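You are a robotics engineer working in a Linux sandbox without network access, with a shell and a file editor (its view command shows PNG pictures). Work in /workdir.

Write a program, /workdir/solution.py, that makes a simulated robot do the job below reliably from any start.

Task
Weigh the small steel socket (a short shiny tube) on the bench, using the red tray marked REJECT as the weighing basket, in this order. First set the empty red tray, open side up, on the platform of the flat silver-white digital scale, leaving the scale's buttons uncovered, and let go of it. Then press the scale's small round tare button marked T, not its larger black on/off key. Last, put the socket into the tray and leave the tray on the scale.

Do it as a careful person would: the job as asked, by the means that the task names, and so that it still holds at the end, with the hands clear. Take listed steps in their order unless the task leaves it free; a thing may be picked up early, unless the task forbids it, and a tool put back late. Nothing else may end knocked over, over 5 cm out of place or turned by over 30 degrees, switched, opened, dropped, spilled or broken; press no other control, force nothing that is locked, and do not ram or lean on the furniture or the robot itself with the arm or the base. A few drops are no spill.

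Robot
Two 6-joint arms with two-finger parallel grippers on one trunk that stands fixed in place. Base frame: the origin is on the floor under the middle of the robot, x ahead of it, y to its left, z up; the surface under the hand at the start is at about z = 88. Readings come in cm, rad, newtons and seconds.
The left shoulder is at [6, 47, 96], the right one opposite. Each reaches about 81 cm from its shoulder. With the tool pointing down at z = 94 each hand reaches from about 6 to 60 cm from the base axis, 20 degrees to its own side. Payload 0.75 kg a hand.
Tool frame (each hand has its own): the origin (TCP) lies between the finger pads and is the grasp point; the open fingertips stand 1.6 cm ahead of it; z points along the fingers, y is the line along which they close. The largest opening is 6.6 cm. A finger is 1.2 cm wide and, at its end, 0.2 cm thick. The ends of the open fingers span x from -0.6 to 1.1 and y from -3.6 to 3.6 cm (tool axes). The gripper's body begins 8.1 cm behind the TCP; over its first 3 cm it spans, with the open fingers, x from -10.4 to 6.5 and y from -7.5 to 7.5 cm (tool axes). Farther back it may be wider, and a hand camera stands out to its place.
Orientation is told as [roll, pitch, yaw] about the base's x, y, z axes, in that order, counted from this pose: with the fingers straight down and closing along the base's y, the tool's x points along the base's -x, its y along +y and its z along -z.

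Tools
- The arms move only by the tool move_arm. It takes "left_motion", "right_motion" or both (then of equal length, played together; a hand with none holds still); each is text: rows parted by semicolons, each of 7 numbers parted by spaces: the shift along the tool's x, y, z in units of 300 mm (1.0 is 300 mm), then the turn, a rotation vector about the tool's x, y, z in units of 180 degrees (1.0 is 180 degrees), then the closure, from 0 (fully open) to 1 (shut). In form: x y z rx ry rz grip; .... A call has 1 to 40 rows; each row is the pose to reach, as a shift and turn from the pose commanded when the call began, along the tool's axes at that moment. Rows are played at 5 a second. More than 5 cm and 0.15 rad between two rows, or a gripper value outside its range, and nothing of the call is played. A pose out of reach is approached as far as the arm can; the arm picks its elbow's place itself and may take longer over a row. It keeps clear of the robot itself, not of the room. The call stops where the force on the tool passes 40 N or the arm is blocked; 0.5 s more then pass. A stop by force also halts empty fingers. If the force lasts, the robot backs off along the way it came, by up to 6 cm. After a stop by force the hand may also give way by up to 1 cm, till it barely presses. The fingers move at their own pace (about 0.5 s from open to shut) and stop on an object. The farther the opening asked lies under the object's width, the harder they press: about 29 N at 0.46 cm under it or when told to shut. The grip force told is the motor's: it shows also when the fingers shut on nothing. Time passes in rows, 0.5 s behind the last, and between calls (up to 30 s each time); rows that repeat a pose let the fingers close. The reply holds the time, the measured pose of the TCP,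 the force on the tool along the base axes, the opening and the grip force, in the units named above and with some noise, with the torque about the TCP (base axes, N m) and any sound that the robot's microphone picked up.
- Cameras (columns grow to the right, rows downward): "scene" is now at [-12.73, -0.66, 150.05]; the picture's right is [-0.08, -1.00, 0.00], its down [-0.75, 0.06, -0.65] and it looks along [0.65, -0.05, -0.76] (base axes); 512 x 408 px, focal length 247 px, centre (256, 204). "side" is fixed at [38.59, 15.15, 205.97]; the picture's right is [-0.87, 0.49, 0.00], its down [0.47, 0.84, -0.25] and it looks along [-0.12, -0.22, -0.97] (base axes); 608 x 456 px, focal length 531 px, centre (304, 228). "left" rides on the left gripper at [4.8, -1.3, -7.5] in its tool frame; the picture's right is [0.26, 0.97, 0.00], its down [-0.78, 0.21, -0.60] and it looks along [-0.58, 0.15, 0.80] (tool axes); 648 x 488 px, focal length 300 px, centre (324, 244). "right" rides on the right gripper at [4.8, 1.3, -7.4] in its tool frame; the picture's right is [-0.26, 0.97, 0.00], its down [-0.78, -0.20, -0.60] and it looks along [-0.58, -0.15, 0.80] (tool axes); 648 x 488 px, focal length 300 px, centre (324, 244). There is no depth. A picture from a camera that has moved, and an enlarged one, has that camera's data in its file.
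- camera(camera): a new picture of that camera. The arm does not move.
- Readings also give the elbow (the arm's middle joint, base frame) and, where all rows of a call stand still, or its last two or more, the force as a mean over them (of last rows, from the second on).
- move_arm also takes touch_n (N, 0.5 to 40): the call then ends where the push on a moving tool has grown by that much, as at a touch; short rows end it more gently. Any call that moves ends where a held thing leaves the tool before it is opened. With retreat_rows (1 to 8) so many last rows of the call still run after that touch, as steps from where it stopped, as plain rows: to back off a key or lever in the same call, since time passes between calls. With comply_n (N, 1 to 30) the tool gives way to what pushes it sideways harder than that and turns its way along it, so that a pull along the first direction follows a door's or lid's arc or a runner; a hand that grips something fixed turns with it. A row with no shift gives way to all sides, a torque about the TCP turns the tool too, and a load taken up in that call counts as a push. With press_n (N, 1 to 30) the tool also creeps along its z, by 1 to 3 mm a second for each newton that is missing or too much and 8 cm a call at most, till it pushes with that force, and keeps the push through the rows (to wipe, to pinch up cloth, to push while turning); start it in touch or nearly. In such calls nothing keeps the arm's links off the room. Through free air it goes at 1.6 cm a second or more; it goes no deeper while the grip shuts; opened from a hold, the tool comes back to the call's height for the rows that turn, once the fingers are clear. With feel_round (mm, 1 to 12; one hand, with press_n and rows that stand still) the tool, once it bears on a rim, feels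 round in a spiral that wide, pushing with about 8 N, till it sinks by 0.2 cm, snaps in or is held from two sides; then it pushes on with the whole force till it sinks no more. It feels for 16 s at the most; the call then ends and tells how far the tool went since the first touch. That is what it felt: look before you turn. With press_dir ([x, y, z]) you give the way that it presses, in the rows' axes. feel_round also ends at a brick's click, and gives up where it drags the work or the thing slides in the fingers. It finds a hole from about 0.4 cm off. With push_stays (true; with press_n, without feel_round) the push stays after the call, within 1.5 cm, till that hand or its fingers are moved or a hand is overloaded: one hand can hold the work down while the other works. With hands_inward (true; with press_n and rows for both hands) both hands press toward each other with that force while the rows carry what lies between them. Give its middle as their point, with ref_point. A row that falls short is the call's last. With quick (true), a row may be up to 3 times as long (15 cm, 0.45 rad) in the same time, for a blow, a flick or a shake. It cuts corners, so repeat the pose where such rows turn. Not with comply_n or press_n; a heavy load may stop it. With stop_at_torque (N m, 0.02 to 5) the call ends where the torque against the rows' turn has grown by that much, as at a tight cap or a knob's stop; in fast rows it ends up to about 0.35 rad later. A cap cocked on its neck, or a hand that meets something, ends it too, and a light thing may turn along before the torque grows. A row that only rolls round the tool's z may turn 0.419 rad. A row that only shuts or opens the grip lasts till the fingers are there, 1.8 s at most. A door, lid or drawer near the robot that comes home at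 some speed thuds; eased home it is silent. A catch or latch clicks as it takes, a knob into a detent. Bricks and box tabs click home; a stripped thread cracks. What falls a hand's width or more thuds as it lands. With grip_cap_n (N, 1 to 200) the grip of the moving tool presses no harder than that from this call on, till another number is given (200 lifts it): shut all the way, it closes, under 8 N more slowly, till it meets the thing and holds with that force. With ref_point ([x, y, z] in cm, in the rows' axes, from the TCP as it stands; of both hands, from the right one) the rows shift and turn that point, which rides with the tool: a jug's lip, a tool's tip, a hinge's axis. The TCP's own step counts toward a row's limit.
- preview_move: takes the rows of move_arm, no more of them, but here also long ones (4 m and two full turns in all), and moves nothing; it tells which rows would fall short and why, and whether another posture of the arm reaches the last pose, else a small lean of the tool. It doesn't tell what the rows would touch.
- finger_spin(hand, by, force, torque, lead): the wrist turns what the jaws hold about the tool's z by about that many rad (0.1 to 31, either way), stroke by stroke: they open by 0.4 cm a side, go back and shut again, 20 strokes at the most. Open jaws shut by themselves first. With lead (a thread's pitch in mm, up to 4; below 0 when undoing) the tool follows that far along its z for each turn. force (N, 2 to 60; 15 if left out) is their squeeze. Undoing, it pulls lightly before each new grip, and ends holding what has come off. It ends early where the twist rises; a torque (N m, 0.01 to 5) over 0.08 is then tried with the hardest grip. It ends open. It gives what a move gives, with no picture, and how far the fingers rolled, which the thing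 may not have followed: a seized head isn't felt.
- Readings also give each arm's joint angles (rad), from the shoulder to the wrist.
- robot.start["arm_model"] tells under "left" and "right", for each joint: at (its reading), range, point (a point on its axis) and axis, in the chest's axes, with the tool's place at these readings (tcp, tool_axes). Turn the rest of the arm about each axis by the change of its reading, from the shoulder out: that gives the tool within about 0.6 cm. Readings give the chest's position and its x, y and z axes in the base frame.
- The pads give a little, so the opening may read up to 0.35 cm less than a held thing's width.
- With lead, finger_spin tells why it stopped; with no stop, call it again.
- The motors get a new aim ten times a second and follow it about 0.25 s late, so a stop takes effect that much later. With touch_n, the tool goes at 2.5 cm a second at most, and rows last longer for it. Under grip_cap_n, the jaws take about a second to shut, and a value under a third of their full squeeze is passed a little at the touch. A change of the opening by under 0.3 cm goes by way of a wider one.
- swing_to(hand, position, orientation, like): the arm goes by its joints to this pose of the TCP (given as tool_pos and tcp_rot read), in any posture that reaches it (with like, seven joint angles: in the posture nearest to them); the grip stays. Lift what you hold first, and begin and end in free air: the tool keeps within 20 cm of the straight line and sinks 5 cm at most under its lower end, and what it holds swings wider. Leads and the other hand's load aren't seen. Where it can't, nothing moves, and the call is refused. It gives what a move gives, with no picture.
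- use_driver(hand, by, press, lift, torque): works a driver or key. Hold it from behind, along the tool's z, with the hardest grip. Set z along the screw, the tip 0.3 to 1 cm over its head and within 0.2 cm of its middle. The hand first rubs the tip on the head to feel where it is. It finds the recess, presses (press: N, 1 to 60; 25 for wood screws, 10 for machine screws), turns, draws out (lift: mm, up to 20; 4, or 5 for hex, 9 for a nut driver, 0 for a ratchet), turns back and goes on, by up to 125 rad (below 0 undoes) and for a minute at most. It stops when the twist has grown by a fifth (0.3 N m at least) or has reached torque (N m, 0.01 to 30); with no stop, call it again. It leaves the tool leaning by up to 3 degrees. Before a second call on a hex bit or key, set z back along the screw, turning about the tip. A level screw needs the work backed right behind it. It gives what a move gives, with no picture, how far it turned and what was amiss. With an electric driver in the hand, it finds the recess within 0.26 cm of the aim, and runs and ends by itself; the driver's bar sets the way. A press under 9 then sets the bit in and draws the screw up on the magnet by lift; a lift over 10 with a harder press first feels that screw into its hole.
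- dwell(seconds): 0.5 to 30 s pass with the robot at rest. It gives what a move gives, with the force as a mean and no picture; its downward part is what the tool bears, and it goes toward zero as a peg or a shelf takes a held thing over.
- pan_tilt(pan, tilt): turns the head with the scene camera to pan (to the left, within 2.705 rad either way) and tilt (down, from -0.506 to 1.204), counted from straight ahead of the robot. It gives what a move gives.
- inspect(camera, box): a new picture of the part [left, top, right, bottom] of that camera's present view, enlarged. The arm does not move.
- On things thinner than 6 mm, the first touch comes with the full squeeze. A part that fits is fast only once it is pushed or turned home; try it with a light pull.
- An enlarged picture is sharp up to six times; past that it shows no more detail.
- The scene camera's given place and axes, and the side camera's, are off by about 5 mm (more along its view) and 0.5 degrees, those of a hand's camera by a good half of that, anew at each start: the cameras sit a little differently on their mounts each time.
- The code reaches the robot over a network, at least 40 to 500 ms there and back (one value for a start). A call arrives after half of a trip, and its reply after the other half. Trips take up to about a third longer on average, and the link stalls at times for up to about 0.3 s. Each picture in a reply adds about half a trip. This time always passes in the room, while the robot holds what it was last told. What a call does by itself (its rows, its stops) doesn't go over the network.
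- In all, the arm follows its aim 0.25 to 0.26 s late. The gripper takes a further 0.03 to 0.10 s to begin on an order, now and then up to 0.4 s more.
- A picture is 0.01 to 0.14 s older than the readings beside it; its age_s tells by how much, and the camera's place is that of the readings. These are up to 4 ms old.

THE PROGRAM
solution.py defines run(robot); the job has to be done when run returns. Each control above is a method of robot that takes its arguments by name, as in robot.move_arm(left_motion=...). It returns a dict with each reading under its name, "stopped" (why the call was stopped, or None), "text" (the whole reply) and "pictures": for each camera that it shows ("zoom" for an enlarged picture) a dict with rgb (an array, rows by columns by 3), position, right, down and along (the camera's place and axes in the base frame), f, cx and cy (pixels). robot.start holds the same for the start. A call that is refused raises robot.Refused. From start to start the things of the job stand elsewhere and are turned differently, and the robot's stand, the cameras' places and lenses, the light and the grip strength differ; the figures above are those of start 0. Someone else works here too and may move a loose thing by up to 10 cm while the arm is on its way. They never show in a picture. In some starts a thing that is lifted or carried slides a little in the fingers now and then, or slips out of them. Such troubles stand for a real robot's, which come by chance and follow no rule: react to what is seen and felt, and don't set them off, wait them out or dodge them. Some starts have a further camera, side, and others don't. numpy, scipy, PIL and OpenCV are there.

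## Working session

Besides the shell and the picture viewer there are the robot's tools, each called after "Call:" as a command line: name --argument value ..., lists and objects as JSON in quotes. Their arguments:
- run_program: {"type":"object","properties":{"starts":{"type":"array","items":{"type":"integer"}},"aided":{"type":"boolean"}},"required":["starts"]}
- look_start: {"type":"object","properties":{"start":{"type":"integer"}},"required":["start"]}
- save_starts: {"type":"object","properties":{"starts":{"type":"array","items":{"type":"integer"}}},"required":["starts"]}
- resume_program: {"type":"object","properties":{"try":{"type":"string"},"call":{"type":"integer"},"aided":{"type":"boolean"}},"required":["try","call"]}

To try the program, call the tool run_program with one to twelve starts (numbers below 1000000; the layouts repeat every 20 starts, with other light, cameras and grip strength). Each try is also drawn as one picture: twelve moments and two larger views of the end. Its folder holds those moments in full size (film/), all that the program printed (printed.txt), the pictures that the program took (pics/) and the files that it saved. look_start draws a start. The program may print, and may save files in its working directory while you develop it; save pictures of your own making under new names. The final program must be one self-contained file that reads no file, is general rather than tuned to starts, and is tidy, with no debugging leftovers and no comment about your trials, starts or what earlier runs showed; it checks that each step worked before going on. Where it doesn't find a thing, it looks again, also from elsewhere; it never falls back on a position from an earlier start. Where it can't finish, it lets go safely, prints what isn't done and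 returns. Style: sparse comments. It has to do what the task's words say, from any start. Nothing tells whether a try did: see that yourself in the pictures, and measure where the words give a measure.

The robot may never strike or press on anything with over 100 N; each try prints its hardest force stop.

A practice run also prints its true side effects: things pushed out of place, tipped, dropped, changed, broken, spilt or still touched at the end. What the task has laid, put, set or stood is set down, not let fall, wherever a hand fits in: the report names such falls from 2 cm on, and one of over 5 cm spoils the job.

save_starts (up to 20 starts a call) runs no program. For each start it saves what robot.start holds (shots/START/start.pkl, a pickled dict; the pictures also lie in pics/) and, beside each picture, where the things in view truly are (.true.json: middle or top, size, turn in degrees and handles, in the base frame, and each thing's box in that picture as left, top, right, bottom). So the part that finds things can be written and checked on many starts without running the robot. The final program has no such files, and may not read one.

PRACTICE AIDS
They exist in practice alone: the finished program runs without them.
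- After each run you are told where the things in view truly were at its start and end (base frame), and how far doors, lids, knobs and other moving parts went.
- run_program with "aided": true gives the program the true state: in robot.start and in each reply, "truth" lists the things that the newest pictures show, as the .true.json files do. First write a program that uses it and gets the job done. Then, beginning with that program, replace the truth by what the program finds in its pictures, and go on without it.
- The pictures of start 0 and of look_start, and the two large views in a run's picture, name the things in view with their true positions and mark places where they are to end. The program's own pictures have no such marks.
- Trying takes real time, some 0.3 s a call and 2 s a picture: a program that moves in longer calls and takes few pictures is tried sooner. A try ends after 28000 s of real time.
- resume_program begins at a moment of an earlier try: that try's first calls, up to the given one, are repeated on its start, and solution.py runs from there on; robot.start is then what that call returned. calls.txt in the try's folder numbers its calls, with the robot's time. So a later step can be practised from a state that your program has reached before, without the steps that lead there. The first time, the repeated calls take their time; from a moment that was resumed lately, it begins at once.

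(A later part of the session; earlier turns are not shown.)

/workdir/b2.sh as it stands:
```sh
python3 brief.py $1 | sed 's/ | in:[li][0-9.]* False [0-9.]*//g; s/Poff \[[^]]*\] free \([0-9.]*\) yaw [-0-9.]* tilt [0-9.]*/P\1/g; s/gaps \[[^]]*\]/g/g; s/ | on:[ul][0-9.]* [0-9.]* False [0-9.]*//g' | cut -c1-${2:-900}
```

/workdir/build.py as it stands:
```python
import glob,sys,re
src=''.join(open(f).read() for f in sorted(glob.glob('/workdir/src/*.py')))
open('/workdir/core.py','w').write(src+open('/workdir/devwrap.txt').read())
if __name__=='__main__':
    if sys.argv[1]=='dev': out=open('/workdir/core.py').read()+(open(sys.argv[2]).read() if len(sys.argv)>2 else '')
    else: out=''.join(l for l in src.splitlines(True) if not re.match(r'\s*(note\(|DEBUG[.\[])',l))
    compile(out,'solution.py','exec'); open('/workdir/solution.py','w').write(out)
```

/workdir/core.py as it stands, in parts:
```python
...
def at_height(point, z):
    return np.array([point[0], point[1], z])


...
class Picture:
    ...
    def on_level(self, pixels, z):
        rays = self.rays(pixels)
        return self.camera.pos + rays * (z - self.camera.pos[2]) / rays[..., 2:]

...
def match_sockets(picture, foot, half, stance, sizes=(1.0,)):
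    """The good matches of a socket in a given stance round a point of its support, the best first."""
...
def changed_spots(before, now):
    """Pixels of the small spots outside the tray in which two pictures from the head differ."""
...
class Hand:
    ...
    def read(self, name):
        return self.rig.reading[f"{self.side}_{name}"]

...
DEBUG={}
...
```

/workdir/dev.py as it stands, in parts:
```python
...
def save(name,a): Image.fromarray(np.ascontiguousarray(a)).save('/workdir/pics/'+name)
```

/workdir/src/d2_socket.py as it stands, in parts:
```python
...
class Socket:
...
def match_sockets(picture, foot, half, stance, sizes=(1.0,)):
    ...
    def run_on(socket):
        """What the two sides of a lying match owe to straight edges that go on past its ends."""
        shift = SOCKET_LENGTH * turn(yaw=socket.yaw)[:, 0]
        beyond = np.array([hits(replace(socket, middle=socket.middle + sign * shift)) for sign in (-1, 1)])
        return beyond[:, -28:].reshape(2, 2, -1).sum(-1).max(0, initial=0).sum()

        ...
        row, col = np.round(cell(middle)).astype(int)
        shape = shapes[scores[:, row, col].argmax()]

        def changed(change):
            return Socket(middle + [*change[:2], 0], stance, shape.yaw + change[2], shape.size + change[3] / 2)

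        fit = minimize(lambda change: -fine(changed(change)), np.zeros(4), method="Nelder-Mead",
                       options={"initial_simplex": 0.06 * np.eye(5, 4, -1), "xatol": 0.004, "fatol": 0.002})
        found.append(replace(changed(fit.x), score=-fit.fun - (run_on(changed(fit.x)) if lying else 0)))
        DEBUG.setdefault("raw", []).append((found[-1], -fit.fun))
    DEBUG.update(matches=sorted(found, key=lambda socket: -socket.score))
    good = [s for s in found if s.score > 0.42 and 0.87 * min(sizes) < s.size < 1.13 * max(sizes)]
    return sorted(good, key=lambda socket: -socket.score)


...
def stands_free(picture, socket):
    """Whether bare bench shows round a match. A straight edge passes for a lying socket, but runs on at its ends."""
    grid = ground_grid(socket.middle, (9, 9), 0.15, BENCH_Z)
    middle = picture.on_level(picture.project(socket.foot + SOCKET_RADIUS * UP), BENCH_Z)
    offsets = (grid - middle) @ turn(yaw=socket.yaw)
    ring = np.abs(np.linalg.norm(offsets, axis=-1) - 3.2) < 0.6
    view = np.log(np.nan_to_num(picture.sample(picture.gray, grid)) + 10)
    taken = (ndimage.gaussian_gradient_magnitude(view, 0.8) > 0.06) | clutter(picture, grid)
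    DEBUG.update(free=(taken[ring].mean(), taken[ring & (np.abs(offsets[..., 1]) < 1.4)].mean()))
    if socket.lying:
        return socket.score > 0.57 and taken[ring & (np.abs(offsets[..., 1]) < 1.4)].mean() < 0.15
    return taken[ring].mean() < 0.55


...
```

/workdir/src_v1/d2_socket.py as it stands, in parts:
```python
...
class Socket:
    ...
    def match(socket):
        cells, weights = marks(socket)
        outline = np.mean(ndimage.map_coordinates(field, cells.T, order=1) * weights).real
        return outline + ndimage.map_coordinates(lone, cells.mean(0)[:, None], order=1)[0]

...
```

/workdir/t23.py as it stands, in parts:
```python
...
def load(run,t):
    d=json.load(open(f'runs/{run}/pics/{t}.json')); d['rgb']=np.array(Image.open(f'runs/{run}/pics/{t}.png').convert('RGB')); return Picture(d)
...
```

View /workdir/pics/m.png

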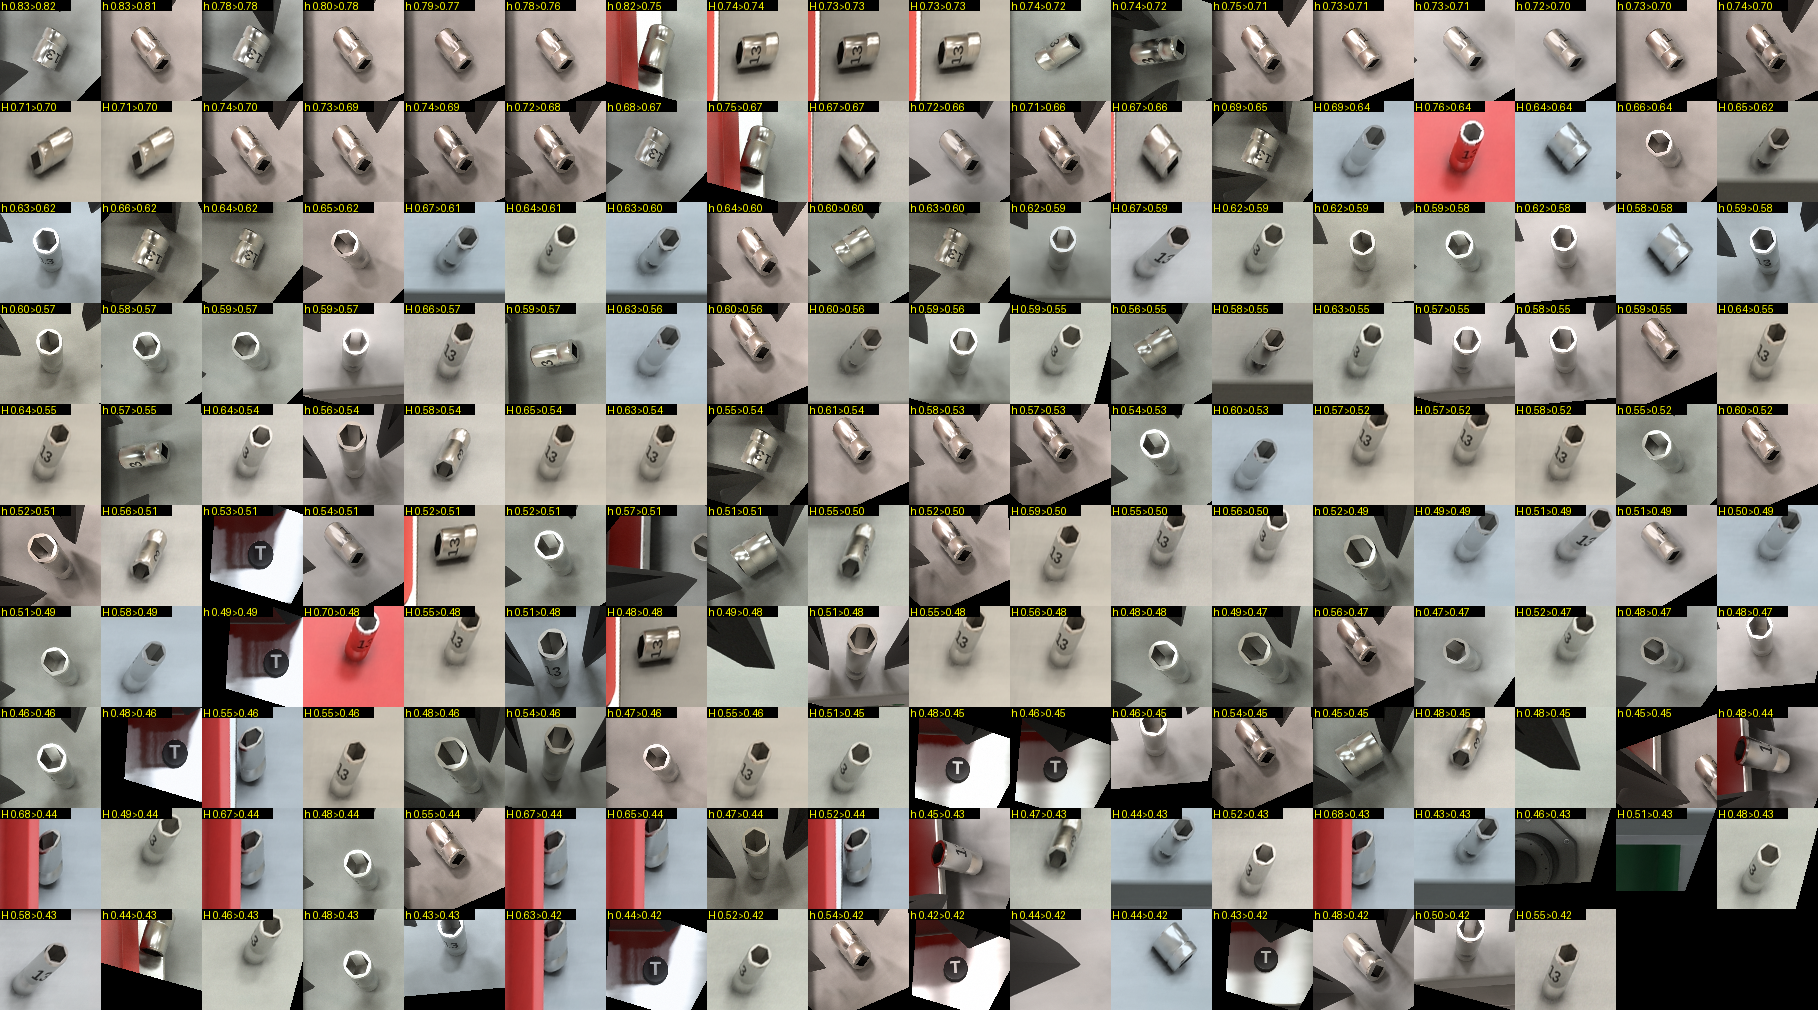

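View /workdir/pics/m2.png

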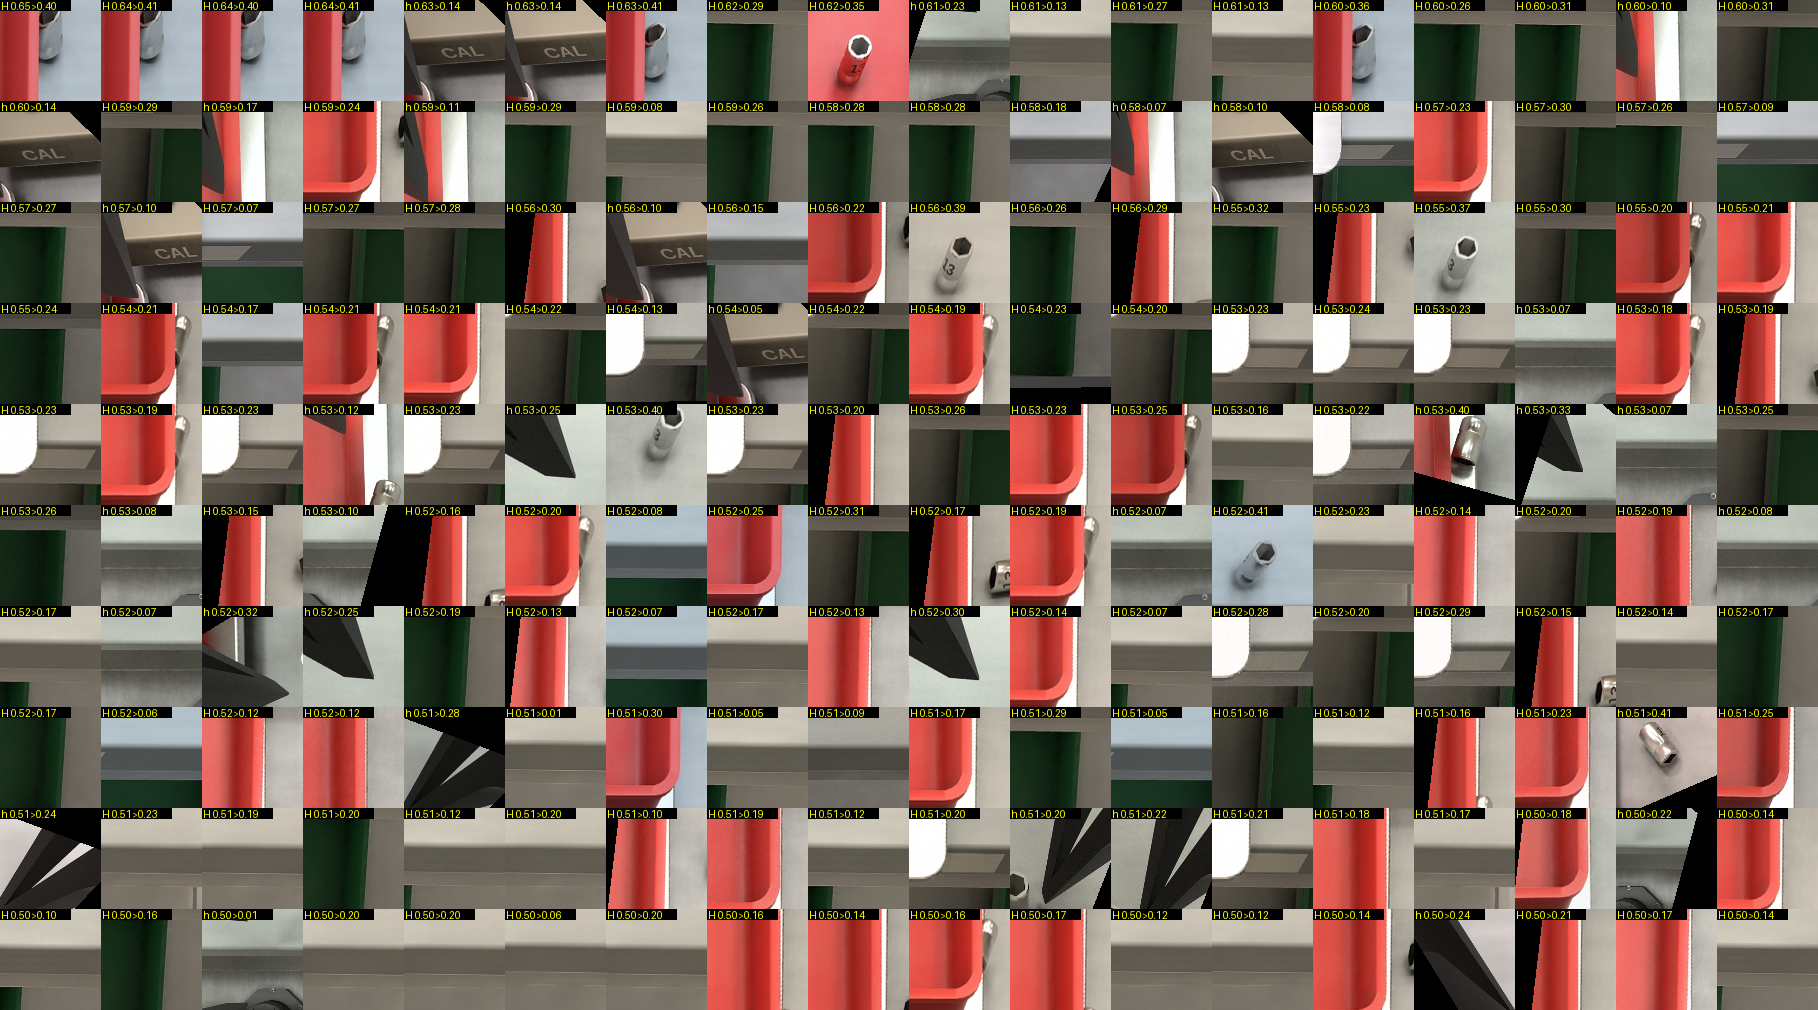

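```bash
cd /workdir && python3 - <<'E'
p='src/d2_socket.py'; s=open(p).read()
s=s.replace('''        """What the two sides of a lying match owe to straight edges that go on past its ends."""
''','''        """What a lying match's sides (its last 2 x 14 pieces) owe to straight edges that go on past its ends."""
''')
s=s.replace('''        found.append(replace(changed(fit.x), score=-fit.fun - (run_on(changed(fit.x)) if lying else 0)))
        DEBUG.setdefault("raw", []).append((found[-1], -fit.fun))
''','''        match = changed(fit.x)
        found.append(replace(match, score=-fit.fun - (0.8 * run_on(match) if lying else 0)))
''')
s=s.replace('''    """Whether bare bench shows round a match. A straight edge passes for a lying socket, but runs on at its ends."""
''','''    """Whether bare bench shows round a match; for a lying one, beyond both of its ends."""
''')
s=s.replace("socket.score > 0.57 and","socket.score > 0.55 and")
open(p,'w').write(s)
import pickle,numpy as np
out=pickle.load(open('t24.pkl','rb'))
from PIL import Image, ImageDraw
items=[(o,o[3]-0.8*(o[3]-o[4])) for o in out]
items=[(o,s) for o,s in items if o[4]<=0.42 and s>0.38]; items.sort(key=lambda x:-x[1]); print(len(items))
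W=Image.new('RGB',(18*101,101*((len(items)+17)//18)))
for i,(o,s) in enumerate(items):
    t=Image.fromarray(o[5]); d=ImageDraw.Draw(t); d.rectangle((0,0,70,10),fill=(0,0,0)); d.text((1,0),f'{"H" if o[1] else "h"} {o[3]:.2f}>{s:.2f}',fill=(255,255,0)); W.paste(t,(i%18*101,i//18*101))
W.save('pics/m.png')
E
python3 build.py dev
```

```text
48
```

View /workdir/pics/m.png

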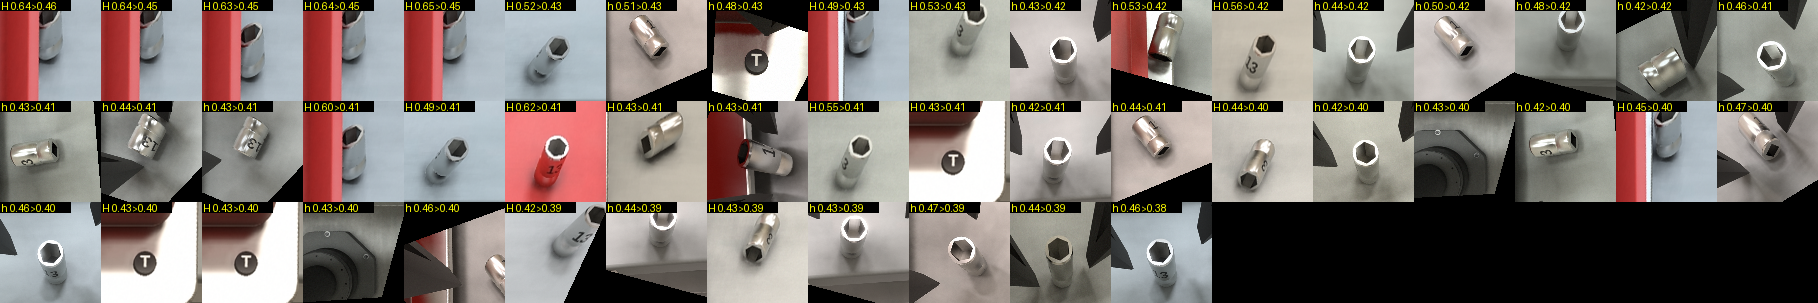

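Call:
run_program --starts '[81]'

```text
start 81: the program ran to its end; ended at 117 s after 99 calls; force stops 0; side effects: none; picture: runs/022_start81/film.png
truly, at the start (base frame, cm): parts tray middle [38.4, 22.5, 90.5], turned 10.0 degrees; parts scale pan top [39.5, -7.5, 89.8], turned -90.0 degrees; parts scale tare button middle [26.6, -15.3, 89.9], slid to -0.0 (shut 0.0, open 0.2); socket middle [28.6, -32.5, 89.4], turned 142.0 degrees; scale power key middle [26.6, 0.3, 90.1], slid to -0.0 (shut 0.0, open 0.3); parts scale middle [37.7, -7.5, 88.9], turned -90.0 degrees; tester reset button middle [57.2, 28.0, 94.4], slid to -0.0 (shut 0.0, open 0.3); leak test button middle [57.2, 33.0, 94.4], slid to -0.0 (shut 0.0, open 0.3); lid latch middle [65.0, 23.8, 101.2], turned to 0.0 degrees (shut 0.0, open 95.0); calibration pallet middle [67.8, -22.5, 95.3], turned -90.0 degrees
truly, at the end (base frame, cm): parts tray middle [41.7, -4.7, 92.3], turned 0.0 degrees; parts scale pan top [39.5, -7.5, 89.8], turned -90.0 degrees; parts scale tare button middle [26.6, -15.3, 89.9], slid to -0.0 (shut 0.0, open 0.2); socket middle [39.7, -7.6, 91.6], turned -171.0 degrees; tester power switch middle [52.4, 49.2, 90.8], turned to 40.0 degrees (shut -40.0, open 40.0); leak test button middle [57.2, 33.0, 94.4], slid to -0.0 (shut 0.0, open 0.3); setting block middle [58.0, -73.5, 89.0], turned -94.0 degrees; tester reset button middle [57.2, 28.0, 94.4], slid to -0.0 (shut 0.0, open 0.3)
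truly, parts that move: parts scale tare button slides from 0 (shut) to 2 (open) mm: -0 at the start, -0 to 2 on the way, -0 at the end; scale power key slides from 0 (shut) to 3 (open) mm: -0 at the start, -0 to -0 on the way, -0 at the end; tester reset button slides from 0 (shut) to 3 (open) mm: -0 at the start, -0 to -0 on the way, -0 at the end; leak test button slides from 0 (shut) to 3 (open) mm: -0 at the start, -0 to -0 on the way, -0 at the end; lid latch turns from 0 (shut) to 95 (open) degrees: 0 at the start, 0 to 0 on the way, 0 at the end; tester power switch turns from -40 (shut) to 40 (open) degrees: 40 at the start, 40 to 40 on the way, 40 at the end; leak tester lid turns from 0 (shut) to 100 (open) degrees: -0 at the start, -0 to -0 on the way, -0 at the end
Done: the tray is on the scale, the scale was tared and the socket is in the tray.
```

```bash
cd /workdir && cat > t26.py <<'E'
import json, core, core_old
import numpy as np
from PIL import Image
def load(m,run,t):
    d=json.load(open(f'runs/{run}/pics/{t}.json')); d['rgb']=np.array(Image.open(f'runs/{run}/pics/{t}.png').convert('RGB')); return m.Picture(d)
for m in (core_old,core):
    a,b=load(m,'021_start81','075_scene'),load(m,'021_start81','096_scene'); z=load(m,'021_start81','099_zoom')
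    for px in m.changed_spots(a,b):
        foot=m.at_height(b.on_level(px,88.92),88.0)
        print(m.__name__,foot.round(1),[(s.stance,s.middle.round(1),round(s.score,2)) for st in m.STANCES for s in m.match_sockets(z,foot,2.5,st)][:2])
E
python3 t26.py; python3 build.py dev x_drop.py
```

```text
core_old [ 29.5 -33.7  88. ] []
core_old [ 31.3 -38.5  88. ] [('upright', array([ 30. , -37.5,  90.8]), np.float64(0.62)), ('lying', array([ 30.1, -37.6,  88.9]), np.float64(0.6))]
core_old [ 25.6 -31.3  88. ] [('lying', array([ 25.2, -32.1,  88.9]), np.float64(0.48))]
core [ 29.5 -33.7  88. ] []
core [ 31.3 -38.5  88. ] [('upright', array([ 30. , -37.5,  90.8]), np.float64(0.62)), ('lying', array([ 30.1, -37.6,  88.9]), np.float64(0.57))]
core [ 25.6 -31.3  88. ] []
```

Call:
run_program --starts '[6,10,15,30,4,7,12,26]'

```text
start 6: the program ran to its end; ended at 167 s after 131 calls; force stops 0; side effects: none; picture: runs/023_start6/film.png
truly, at the start (base frame, cm): parts tray middle [44.4, 24.2, 90.5], turned 17.0 degrees; parts scale pan top [44.5, -7.5, 89.8], turned -90.0 degrees; parts scale tare button middle [31.6, -15.3, 89.9], slid to -0.0 (shut 0.0, open 0.2); socket middle [46.9, -25.0, 89.4], turned -138.0 degrees; scale power key middle [31.6, 0.3, 90.1], slid to -0.0 (shut 0.0, open 0.3); parts scale middle [42.7, -7.5, 88.9], turned -90.0 degrees; tester reset button middle [62.2, 28.0, 94.4], slid to -0.0 (shut 0.0, open 0.3)
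truly, at the end (base frame, cm): parts tray middle [46.8, -4.3, 92.3], turned 0.0 degrees; parts scale pan top [44.5, -7.5, 89.8], turned -90.0 degrees; parts scale tare button middle [31.6, -15.3, 89.9], slid to -0.0 (shut 0.0, open 0.2); socket middle [44.4, -8.5, 91.6], turned -141.0 degrees; tester power switch middle [57.4, 49.2, 90.8], turned to 40.0 degrees (shut -40.0, open 40.0)
truly, parts that move: parts scale tare button slides from 0 (shut) to 2 (open) mm: -0 at the start, -0 to 2 on the way, -0 at the end; scale power key slides from 0 (shut) to 3 (open) mm: -0 at the start, -0 to -0 on the way, -0 at the end; tester reset button slides from 0 (shut) to 3 (open) mm: -0 at the start, -0 to -0 on the way, -0 at the end; tester power switch turns from -40 (shut) to 40 (open) degrees: 40 at the start, 40 to 40 on the way, 40 at the end; leak test button slides from 0 (shut) to 3 (open) mm: -0 at the start, -0 to -0 on the way, -0 at the end; lid latch turns from 0 (shut) to 95 (open) degrees: 0 at the start, 0 to 0 on the way, 0 at the end; leak tester lid turns from 0 (shut) to 100 (open) degrees: -0 at the start, -0 to -0 on the way, -0 at the end
Done: the tray is on the scale, the scale was tared and the socket is in the tray.

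start 10: the program ran to its end; ended at 332 s after 286 calls; force stops 0; side effects: none; picture: runs/023_start10/film.png
truly, at the start (base frame, cm): parts tray middle [34.1, 22.6, 90.5], turned -68.0 degrees; parts scale pan top [34.5, -7.5, 89.8], turned -90.0 degrees; parts scale tare button middle [21.6, -15.3, 89.9], slid to -0.0 (shut 0.0, open 0.2); socket middle [39.8, -24.7, 89.4], turned -171.0 degrees; parts scale middle [32.7, -7.5, 88.9], turned -90.0 degrees; scale power key middle [21.6, 0.3, 90.1], slid to -0.0 (shut 0.0, open 0.3); tester reset button middle [52.2, 28.0, 94.4], slid to -0.0 (shut 0.0, open 0.3); lid latch middle [60.0, 23.8, 101.2], turned to 0.0 degrees (shut 0.0, open 95.0); leak test button middle [52.2, 33.0, 94.4], slid to -0.0 (shut 0.0, open 0.3); calibration pallet middle [62.8, -22.5, 95.3], turned -90.0 degrees
truly, at the end (base frame, cm): parts tray middle [36.6, -4.7, 92.3], turned -90.0 degrees; parts scale pan top [34.5, -7.5, 89.8], turned -90.0 degrees; parts scale tare button middle [21.6, -15.3, 89.9], slid to -0.0 (shut 0.0, open 0.2); socket middle [35.1, -40.9, 88.9], turned 162.0 degrees; tester power switch middle [47.4, 49.2, 90.8], turned to 40.0 degrees (shut -40.0, open 40.0); leak test button middle [52.2, 33.0, 94.4], slid to -0.0 (shut 0.0, open 0.3); setting block middle [53.0, -73.5, 89.0], turned -94.0 degrees; cast housing middle [62.8, -55.0, 94.7], turned -90.0 degrees
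truly, parts that move: parts scale tare button slides from 0 (shut) to 2 (open) mm: -0 at the start, -0 to 2 on the way, -0 at the end; scale power key slides from 0 (shut) to 3 (open) mm: -0 at the start, -0 to -0 on the way, -0 at the end; tester reset button slides from 0 (shut) to 3 (open) mm: -0 at the start, -0 to -0 on the way, -0 at the end; lid latch turns from 0 (shut) to 95 (open) degrees: 0 at the start, 0 to 0 on the way, 0 at the end; leak test button slides from 0 (shut) to 3 (open) mm: -0 at the start, -0 to -0 on the way, -0 at the end; tester power switch turns from -40 (shut) to 40 (open) degrees: 40 at the start, 40 to 40 on the way, 40 at the end; leak tester lid turns from 0 (shut) to 100 (open) degrees: -0 at the start, -0 to -0 on the way, -0 at the end; probe plunger slides from 0 (shut) to 60 (open) mm: -0 at the start, -0 to -0 on the way, -0 at the end
Stopped: moving the socket failed 8 times. Not done: put the socket into the tray.

start 15: the program ran to its end; ended at 170 s after 126 calls; force stops 0; side effects: none; picture: runs/023_start15/film.png
truly, at the start (base frame, cm): parts tray middle [40.5, 24.1, 90.5], turned 93.0 degrees; parts scale pan top [39.5, -12.5, 89.8], turned -90.0 degrees; parts scale tare button middle [26.6, -20.3, 89.9], slid to -0.0 (shut 0.0, open 0.2); socket middle [29.4, -34.1, 89.4], turned 141.0 degrees; scale power key middle [26.6, -4.7, 90.1], slid to -0.0 (shut 0.0, open 0.3); parts scale middle [37.7, -12.5, 88.9], turned -90.0 degrees; tester reset button middle [57.2, 23.0, 94.4], slid to -0.0 (shut 0.0, open 0.3); leak test button middle [57.2, 28.0, 94.4], slid to -0.0 (shut 0.0, open 0.3); lid latch middle [65.0, 18.8, 101.2], turned to 0.0 degrees (shut 0.0, open 95.0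)
truly, at the end (base frame, cm): parts tray middle [41.6, -9.8, 92.3], turned 90.0 degrees; parts scale pan top [39.5, -12.5, 89.8], turned -90.0 degrees; parts scale tare button middle [26.6, -20.3, 89.9], slid to -0.0 (shut 0.0, open 0.2); socket middle [38.7, -13.6, 91.6], turned -139.0 degrees; tester power switch middle [52.4, 44.2, 90.8], turned to 40.0 degrees (shut -40.0, open 40.0); leak test button middle [57.2, 28.0, 94.4], slid to -0.0 (shut 0.0, open 0.3)
truly, parts that move: parts scale tare button slides from 0 (shut) to 2 (open) mm: -0 at the start, -0 to 2 on the way, -0 at the end; scale power key slides from 0 (shut) to 3 (open) mm: -0 at the start, -0 to -0 on the way, -0 at the end; tester reset button slides from 0 (shut) to 3 (open) mm: -0 at the start, -0 to -0 on the way, -0 at the end; leak test button slides from 0 (shut) to 3 (open) mm: -0 at the start, -0 to -0 on the way, -0 at the end; lid latch turns from 0 (shut) to 95 (open) degrees: 0 at the start, 0 to 0 on the way, 0 at the end; tester power switch turns from -40 (shut) to 40 (open) degrees: 40 at the start, 40 to 40 on the way, 40 at the end; leak tester lid turns from 0 (shut) to 100 (open) degrees: -0 at the start, -0 to -0 on the way, -0 at the end
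Done: the tray is on the scale, the scale was tared and the socket is in the tray.

start 30: the program ran to its end; ended at 137 s after 126 calls; force stops 0; side effects: none; picture: runs/023_start30/film.png
truly, at the start (base frame, cm): parts tray middle [34.1, 22.6, 90.5], turned -68.0 degrees; parts scale pan top [34.5, -7.5, 89.8], turned -90.0 degrees; parts scale tare button middle [21.6, -15.3, 89.9], slid to -0.0 (shut 0.0, open 0.2); socket middle [39.8, -24.7, 89.4], turned -171.0 degrees; scale power key middle [21.6, 0.3, 90.1], slid to -0.0 (shut 0.0, open 0.3); parts scale middle [32.7, -7.5, 88.9], turned -90.0 degrees; tester reset button middle [52.2, 28.0, 94.4], slid to -0.0 (shut 0.0, open 0.3); leak test button middle [52.2, 33.0, 94.4], slid to -0.0 (shut 0.0, open 0.3); lid latch middle [60.0, 23.8, 101.2], turned to 0.0 degrees (shut 0.0, open 95.0)
truly, at the end (base frame, cm): parts tray middle [36.7, -4.8, 92.3], turned -90.0 degrees; parts scale pan top [34.5, -7.5, 89.8], turned -90.0 degrees; parts scale tare button middle [21.6, -15.3, 89.9], slid to -0.0 (shut 0.0, open 0.2); socket middle [34.8, -7.0, 91.0], turned 139.0 degrees; tester power switch middle [47.4, 49.2, 90.8], turned to 40.0 degrees (shut -40.0, open 40.0); leak test button middle [52.2, 33.0, 94.4], slid to -0.0 (shut 0.0, open 0.3); tester reset button middle [52.2, 28.0, 94.4], slid to -0.0 (shut 0.0, open 0.3); setting block middle [53.0, -73.5, 89.0], turned -94.0 degrees; cast housing middle [62.8, -55.0, 94.7], turned -90.0 degrees
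truly, parts that move: parts scale tare button slides from 0 (shut) to 2 (open) mm: -0 at the start, -0 to 1.8 on the way, -0 at the end; scale power key slides from 0 (shut) to 3 (open) mm: -0 at the start, -0 to -0 on the way, -0 at the end; tester reset button slides from 0 (shut) to 3 (open) mm: -0 at the start, -0 to -0 on the way, -0 at the end; leak test button slides from 0 (shut) to 3 (open) mm: -0 at the start, -0 to -0 on the way, -0 at the end; lid latch turns from 0 (shut) to 95 (open) degrees: 0 at the start, 0 to 0 on the way, 0 at the end; tester power switch turns from -40 (shut) to 40 (open) degrees: 40 at the start, 40 to 40 on the way, 40 at the end; leak tester lid turns from 0 (shut) to 100 (open) degrees: -0 at the start, -0 to -0 on the way, -0 at the end; probe plunger slides from 0 (shut) to 60 (open) mm: -0 at the start, -0 to -0 on the way, -0 at the end
Done: the tray is on the scale, the scale was tared and the socket is in the tray.

start 4: the program ran to its end; ended at 147 s after 128 calls; force stops 0; side effects: none; picture: runs/023_start4/film.png
truly, at the start (base frame, cm): parts tray middle [39.3, 26.6, 90.5], turned 4.0 degrees; parts scale pan top [39.5, -7.5, 89.8], turned -90.0 degrees; parts scale tare button middle [26.6, -15.3, 89.9], slid to -0.0 (shut 0.0, open 0.2); socket middle [52.7, -35.2, 89.4], turned -127.0 degrees; scale power key middle [26.6, 0.3, 90.1], slid to -0.0 (shut 0.0, open 0.3); parts scale middle [37.7, -7.5, 88.9], turned -90.0 degrees; tester reset button middle [57.2, 28.0, 94.4], slid to -0.0 (shut 0.0, open 0.3); leak test button middle [57.2, 33.0, 94.4], slid to -0.0 (shut 0.0, open 0.3); lid latch middle [65.0, 23.8, 101.2], turned to 0.0 degrees (shut 0.0, open 95.0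)
truly, at the end (base frame, cm): parts tray middle [41.8, -5.2, 92.3], turned 0.0 degrees; parts scale pan top [39.5, -7.5, 89.8], turned -90.0 degrees; parts scale tare button middle [26.6, -15.3, 89.9], slid to -0.0 (shut 0.0, open 0.2); socket middle [39.3, -8.8, 91.0], turned 133.0 degrees; tester power switch middle [52.4, 49.2, 90.8], turned to 40.0 degrees (shut -40.0, open 40.0); leak test button middle [57.2, 33.0, 94.4], slid to -0.0 (shut 0.0, open 0.3); setting block middle [58.0, -73.5, 89.0], turned -94.0 degrees
truly, parts that move: parts scale tare button slides from 0 (shut) to 2 (open) mm: -0 at the start, -0 to 2 on the way, -0 at the end; scale power key slides from 0 (shut) to 3 (open) mm: -0 at the start, -0 to -0 on the way, -0 at the end; tester reset button slides from 0 (shut) to 3 (open) mm: -0 at the start, -0 to -0 on the way, -0 at the end; leak test button slides from 0 (shut) to 3 (open) mm: -0 at the start, -0 to -0 on the way, -0 at the end; lid latch turns from 0 (shut) to 95 (open) degrees: 0 at the start, 0 to 0 on the way, 0 at the end; tester power switch turns from -40 (shut) to 40 (open) degrees: 40 at the start, 40 to 40 on the way, 40 at the end; leak tester lid turns from 0 (shut) to 100 (open) degrees: -0 at the start, -0 to -0 on the way, -0 at the end; probe plunger slides from 0 (shut) to 60 (open) mm: -0 at the start, -0 to -0 on the way, -0 at the end
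Done: the tray is on the scale, the scale was tared and the socket is in the tray.

start 7: the program ran to its end; ended at 359 s after 284 calls; force stops 5, the hardest at 54 N; side effects: none; picture: runs/023_start7/film.png
truly, at the start (base frame, cm): parts tray middle [33.6, 23.0, 90.5], turned 13.0 degrees; parts scale pan top [34.5, -12.5, 89.8], turned -90.0 degrees; parts scale tare button middle [21.6, -20.3, 89.9], slid to -0.0 (shut 0.0, open 0.2); socket middle [47.8, -41.5, 89.4], turned 124.0 degrees; parts scale middle [32.7, -12.5, 88.9], turned -90.0 degrees; scale power key middle [21.6, -4.7, 90.1], slid to -0.0 (shut 0.0, open 0.3); tester reset button middle [52.2, 23.0, 94.4], slid to -0.0 (shut 0.0, open 0.3); lid latch middle [60.0, 18.8, 101.2], turned to 0.0 degrees (shut 0.0, open 95.0); leak test button middle [52.2, 28.0, 94.4], slid to -0.0 (shut 0.0, open 0.3); calibration pallet middle [62.8, -27.5, 95.3], turned -90.0 degrees
truly, at the end (base frame, cm): parts tray middle [36.6, -9.8, 92.3], turned 0.0 degrees; parts scale pan top [34.5, -12.5, 89.8], turned -90.0 degrees; parts scale tare button middle [21.6, -20.3, 89.9], slid to -0.0 (shut 0.0, open 0.2); socket middle [48.5, -57.5, 88.8], turned 170.0 degrees; tester power switch middle [47.4, 44.2, 90.8], turned to 40.0 degrees (shut -40.0, open 40.0); leak test button middle [52.2, 28.0, 94.4], slid to -0.0 (shut 0.0, open 0.3); cast housing middle [63.1, -60.0, 94.7], turned -90.0 degrees; setting block middle [53.0, -78.5, 89.0], turned -94.0 degrees; tester reset button middle [52.2, 23.0, 94.4], slid to -0.0 (shut 0.0, open 0.3)
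truly, parts that move: parts scale tare button slides from 0 (shut) to 2 (open) mm: -0 at the start, -0 to 2 on the way, -0 at the end; scale power key slides from 0 (shut) to 3 (open) mm: -0 at the start, -0 to -0 on the way, -0 at the end; tester reset button slides from 0 (shut) to 3 (open) mm: -0 at the start, -0 to -0 on the way, -0 at the end; lid latch turns from 0 (shut) to 95 (open) degrees: 0 at the start, 0 to 0 on the way, 0 at the end; leak test button slides from 0 (shut) to 3 (open) mm: -0 at the start, -0 to -0 on the way, -0 at the end; tester power switch turns from -40 (shut) to 40 (open) degrees: 40 at the start, 40 to 40 on the way, 40 at the end; leak tester lid turns from 0 (shut) to 100 (open) degrees: -0 at the start, -0 to -0 on the way, -0 at the end; probe plunger slides from 0 (shut) to 60 (open) mm: -0 at the start, -0 to -0 on the way, -0 at the end
Stopped: moving the socket failed 8 times. Not done: put the socket into the tray.

start 12: the program ran to its end; ended at 147 s after 125 calls; force stops 0; side effects: none; picture: runs/023_start12/film.png
truly, at the start (base frame, cm): parts tray middle [33.8, 20.2, 90.5], turned 109.0 degrees; parts scale pan top [34.5, -12.5, 89.8], turned -90.0 degrees; parts scale tare button middle [21.6, -20.3, 89.9], slid to -0.0 (shut 0.0, open 0.2); socket middle [32.4, -44.6, 89.4], turned -118.0 degrees; parts scale middle [32.7, -12.5, 88.9], turned -90.0 degrees; scale power key middle [21.6, -4.7, 90.1], slid to -0.0 (shut 0.0, open 0.3); tester reset button middle [52.2, 23.0, 94.4], slid to -0.0 (shut 0.0, open 0.3); lid latch middle [60.0, 18.8, 101.2], turned to 0.0 degrees (shut 0.0, open 95.0); leak test button middle [52.2, 28.0, 94.4], slid to -0.0 (shut 0.0, open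 0.3); calibration pallet middle [62.8, -27.5, 95.3], turned -90.0 degrees
truly, at the end (base frame, cm): parts tray middle [36.4, -9.8, 92.3], turned 89.0 degrees; parts scale pan top [34.5, -12.5, 89.8], turned -90.0 degrees; parts scale tare button middle [21.6, -20.3, 89.9], slid to -0.0 (shut 0.0, open 0.2); socket middle [33.9, -13.7, 91.0], turned -41.0 degrees; tester power switch middle [47.4, 44.2, 90.8], turned to 40.0 degrees (shut -40.0, open 40.0); leak test button middle [52.2, 28.0, 94.4], slid to -0.0 (shut 0.0, open 0.3); cast housing middle [62.8, -60.0, 94.7], turned -90.0 degrees; setting block middle [53.0, -78.5, 89.0], turned -94.0 degrees; tester reset button middle [52.2, 23.0, 94.4], slid to -0.0 (shut 0.0, open 0.3)
truly, parts that move: parts scale tare button slides from 0 (shut) to 2 (open) mm: -0 at the start, -0 to 2 on the way, -0 at the end; scale power key slides from 0 (shut) to 3 (open) mm: -0 at the start, -0 to -0 on the way, -0 at the end; tester reset button slides from 0 (shut) to 3 (open) mm: -0 at the start, -0 to -0 on the way, -0 at the end; lid latch turns from 0 (shut) to 95 (open) degrees: 0 at the start, 0 to 0 on the way, 0 at the end; leak test button slides from 0 (shut) to 3 (open) mm: -0 at the start, -0 to -0 on the way, -0 at the end; tester power switch turns from -40 (shut) to 40 (open) degrees: 40 at the start, 40 to 40 on the way, 40 at the end; leak tester lid turns from 0 (shut) to 100 (open) degrees: -0 at the start, -0 to -0 on the way, -0 at the end; probe plunger slides from 0 (shut) to 60 (open) mm: -0 at the start, -0 to -0 on the way, -0 at the end
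Done: the tray is on the scale, the scale was tared and the socket is in the tray.

start 26: the program ran to its end; ended at 147 s after 132 calls; force stops 0; side effects: none; picture: runs/023_start26/film.png
truly, at the start (base frame, cm): parts tray middle [44.4, 24.2, 90.5], turned 17.0 degrees; parts scale pan top [44.5, -7.5, 89.8], turned -90.0 degrees; parts scale tare button middle [31.6, -15.3, 89.9], slid to -0.0 (shut 0.0, open 0.2); socket middle [46.9, -25.0, 89.4], turned -138.0 degrees; scale power key middle [31.6, 0.3, 90.1], slid to -0.0 (shut 0.0, open 0.3); parts scale middle [42.7, -7.5, 88.9], turned -90.0 degrees; tester reset button middle [62.2, 28.0, 94.4], slid to -0.0 (shut 0.0, open 0.3); leak test button middle [62.2, 33.0, 94.4], slid to -0.0 (shut 0.0, open 0.3); lid latch middle [70.0, 23.8, 101.2], turned to 0.0 degrees (shut 0.0, open 95.0)
truly, at the end (base frame, cm): parts tray middle [46.6, -4.4, 92.3], turned 0.0 degrees; parts scale pan top [44.5, -7.5, 89.8], turned -90.0 degrees; parts scale tare button middle [31.6, -15.3, 89.9], slid to -0.0 (shut 0.0, open 0.2); socket middle [44.3, -8.0, 91.0], turned 44.0 degrees; tester power switch middle [57.4, 49.2, 90.8], turned to 40.0 degrees (shut -40.0, open 40.0)
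truly, parts that move: parts scale tare button slides from 0 (shut) to 2 (open) mm: -0 at the start, -0 to 2 on the way, -0 at the end; scale power key slides from 0 (shut) to 3 (open) mm: -0 at the start, -0 to -0 on the way, -0 at the end; tester reset button slides from 0 (shut) to 3 (open) mm: -0 at the start, -0 to -0 on the way, -0 at the end; leak test button slides from 0 (shut) to 3 (open) mm: -0 at the start, -0 to -0 on the way, -0 at the end; lid latch turns from 0 (shut) to 95 (open) degrees: 0 at the start, 0 to 0 on the way, 0 at the end; tester power switch turns from -40 (shut) to 40 (open) degrees: 40 at the start, 40 to 40 on the way, 40 at the end; leak tester lid turns from 0 (shut) to 100 (open) degrees: -0 at the start, -0 to -0 on the way, -0 at the end
Done: the tray is on the scale, the scale was tared and the socket is in the tray.
```

```bash
cd /workdir && cp final_v3.py solution.py; sh b2.sh 023 2600
```

```text
023_start4 Fmax 23| P12.95 | g | P1.92 | T | on:u0.55 88.00 True (0.08 0.19) | u0.83 | h0 | u0.72 | u0.71 | u0.70 | FORCED DROP at row 1 2 | !#49 STOP  row 0: forced None | P1.91 | MOVED <l [ 48.08 -46.45  88.92] y110 z0.992 s0.74> | l0.84 | h113 | l0.67 | l0.66 | l0.59 | down -0.05 | P2.27 | in:l0.65 True 0.40
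023_start6 Fmax 29| P9.82 | g | g | P2.24 | T | on:u0.52 88.00 True (0.03 0.00) | u0.85 | h50 | u0.87 | u0.87 | u0.74 | FORCED DROP at row 0 2 | !#52 STOP  row 0: forced None | P2.25 | MOVED <u [ 46.7  -26.17  90.8 ] y40 z0.974 s0.55> | u0.84 | h50 | u0.88 | u0.89 | u0.72 | down 0.15 | P2.25 | in:u0.78 True 0.00
023_start7 Fmax 34| P13.23 | g | P2.08 | T | on:u0.61 88.00 True (0.07 0.04) | u0.82 | h-20 | u0.70 | u0.68 | u0.59 | FORCED DROP at row 1 2 | !#48 STOP  row 0: forced None | P2.06 | MOVED <l [ 47.71 -58.5   88.92] y71 z0.974 s0.46> | l0.55 | h82 | l0.50 | l0.53 | l0.59 | l0.60 | l0.59 | P2.07 | MOVED <l [ 47.71 -58.5   88.92] y71 z0.974 s0.45> | l0.61 | h81 | l0.56 | !#80 STOP  row 2 (right hand): the force on the tool passed its limit at 54 N (the reading | P2.07 | MOVED <l [ 47.71 -58.5   88.92] y71 z0.973 s0.46> | l0.55 | h81 | l0.52 | l0.55 | l0.56 | l0.57 | l0.57 | P2.07 | MOVED <l [ 47.71 -58.5   88.92] y71 z0.974 s0.46> | l0.54 | h81 | l0.53 | l0.57 | !#114 STOP  row 4 (right hand): the force on the tool passed its limit at 47 N (the reading | l0.59 | l0.57 | l0.55 | P2.07 | MOVED <l [ 47.71 -58.5   88.92] y71 z0.974 s0.46> | l0.61 | h81 | l0.56 | !#132 STOP  row 2 (right hand): the force on the tool passed its limit at 47 N (the reading | P2.06 | MOVED <l [ 47.71 -58.49  88.92] y72 z0.977 s0.44> | l0.54 | h82 | l0.52 | l0.55 | !#146 STOP  row 3 (right hand): the force on the tool passed its limit at 44 N (the reading | l0.60 | l0.58 | l0.56 | P2.07 | MOVED <l [ 47.72 -58.49  88.92] y72 z0.978 s0.44> | l0.55 | h81 | l0.55 | l0.56 | !#166 STOP  row 3 (right hand): the force on the tool passed its limit at 44 N (the reading | l0.57 | l0.54 | l0.55 | P2.07 | MOVED <l [ 47.73 -58.5   88.92] y71 z0.972 s0.44>
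023_start10 Fmax 31| P8.50 | g | P2.15 | T | on:u0.64 88.00 True (0.10 0.22) | u0.75 | h70 | u0.69 | u0.69 | u0.72 | FORCED DROP at row 0 2 | !#49 STOP  row 0: forced None | P2.16 | MOVED <l [ 35.61 -40.5   88.92] y73 z1.015 s0.67> | l0.66 | h70 | l0.59 | l0.51 | l0.56 | l0.57 | P2.15 | MOVED <l [ 35.61 -40.5   88.92] y72 z1.016 s0.67> | l0.69 | h70 | l0.56 | l0.58 | l0.51 | l0.47 | P2.15 | MOVED <l [ 35.61 -40.5   88.92] y73 z1.014 s0.67> | l0.57 | h73 | l0.56 | l0.54 | l0.52 | l0.50 | P2.15 | MOVED <l [ 35.61 -40.5   88.92] y72 z1.017 s0.67> | l0.56 | h70 | l0.51 | l0.51 | l0.43 | l0.47 | P2.16 | MOVED <l [ 35.61 -40.5   88.92] y73 z1.018 s0.68> | l0.62 | h71 | l0.55 | l0.45 | l0.50 | l0.54 | P2.15 | MOVED <l [ 35.61 -40.5   88.92] y73 z1.018 s0.67> | l0.58 | h75 | l0.57 | l0.49 | l0.52 | l0.49 | P2.16 | MOVED <l [ 35.61 -40.5   88.92] y73 z1.014 s0.67> | l0.57 | h73 | l0.54 | l0.55 | l0.47 | l0.47 | P2.15 | MOVED <l [ 35.61 -40.5   88.92] y72 z1.017 s0.67>
023_start12 Fmax 22| P10.45 | g | P1.95 | T | on:u0.56 88.00 True (0.02 0.00) | u0.85 | h20 | u0.77 | u0.79 | u0.70 | FORCED DROP at row 0 1 | !#47 STOP  row 0: forced None | P1.96 | MOVED <l [ 42.43 -56.13  88.92] y98 z1.006 s0.71> | l0.68 | h98 | l0.65 | l0.63 | l0.67 | down 0.06 | P1.80 | in:l0.74 True 0.23
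023_start15 Fmax 23| P15.86 | g | P2.10 | T | on:u0.64 88.00 True (0.15 0.28) | u0.89 | h0 | u0.78 | u0.80 | u0.69 | FORCED DROP at row 0 1 | !#47 STOP  row 0: forced None | P2.09 | MOVED <i [ 33.43 -45.4   90.8 ] y64 z0.972 s0.75> | i0.99 | h20 | i0.95 | i0.94 | i0.68 | down -0.07 | P2.11 | in:i0.92 True 0.00
023_start26 Fmax 28| P9.79 | g | g | P1.94 | T | on:u0.52 88.00 True (0.03 0.00) | u0.85 | h50 | u0.83 | u0.83 | u0.82 | FORCED DROP at row 1 2 | !#52 STOP  row 0: forced None | P1.94 | MOVED <l [ 33.76 -21.92  88.92] y171 z1.006 s0.77> | l0.53 | h80 | l0.51 | l0.67 | l0.67 | down 0.25 | P1.94 | in:l0.81 True 0.25
023_start30 Fmax 23| P8.50 | g | P2.26 | T | on:u0.68 88.00 True (0.08 0.20) | u0.73 | h70 | u0.71 | u0.67 | u0.75 | FORCED DROP at row 0 2 | !#49 STOP  row 0: forced None | P2.26 | MOVED <l [ 44.23 -22.96  88.92] y17 z0.975 s0.54> | l0.55 | h13 | l0.60 | l0.55 | l0.56 | down 0.02 | P2.29 | in:l0.66 True 0.34
```

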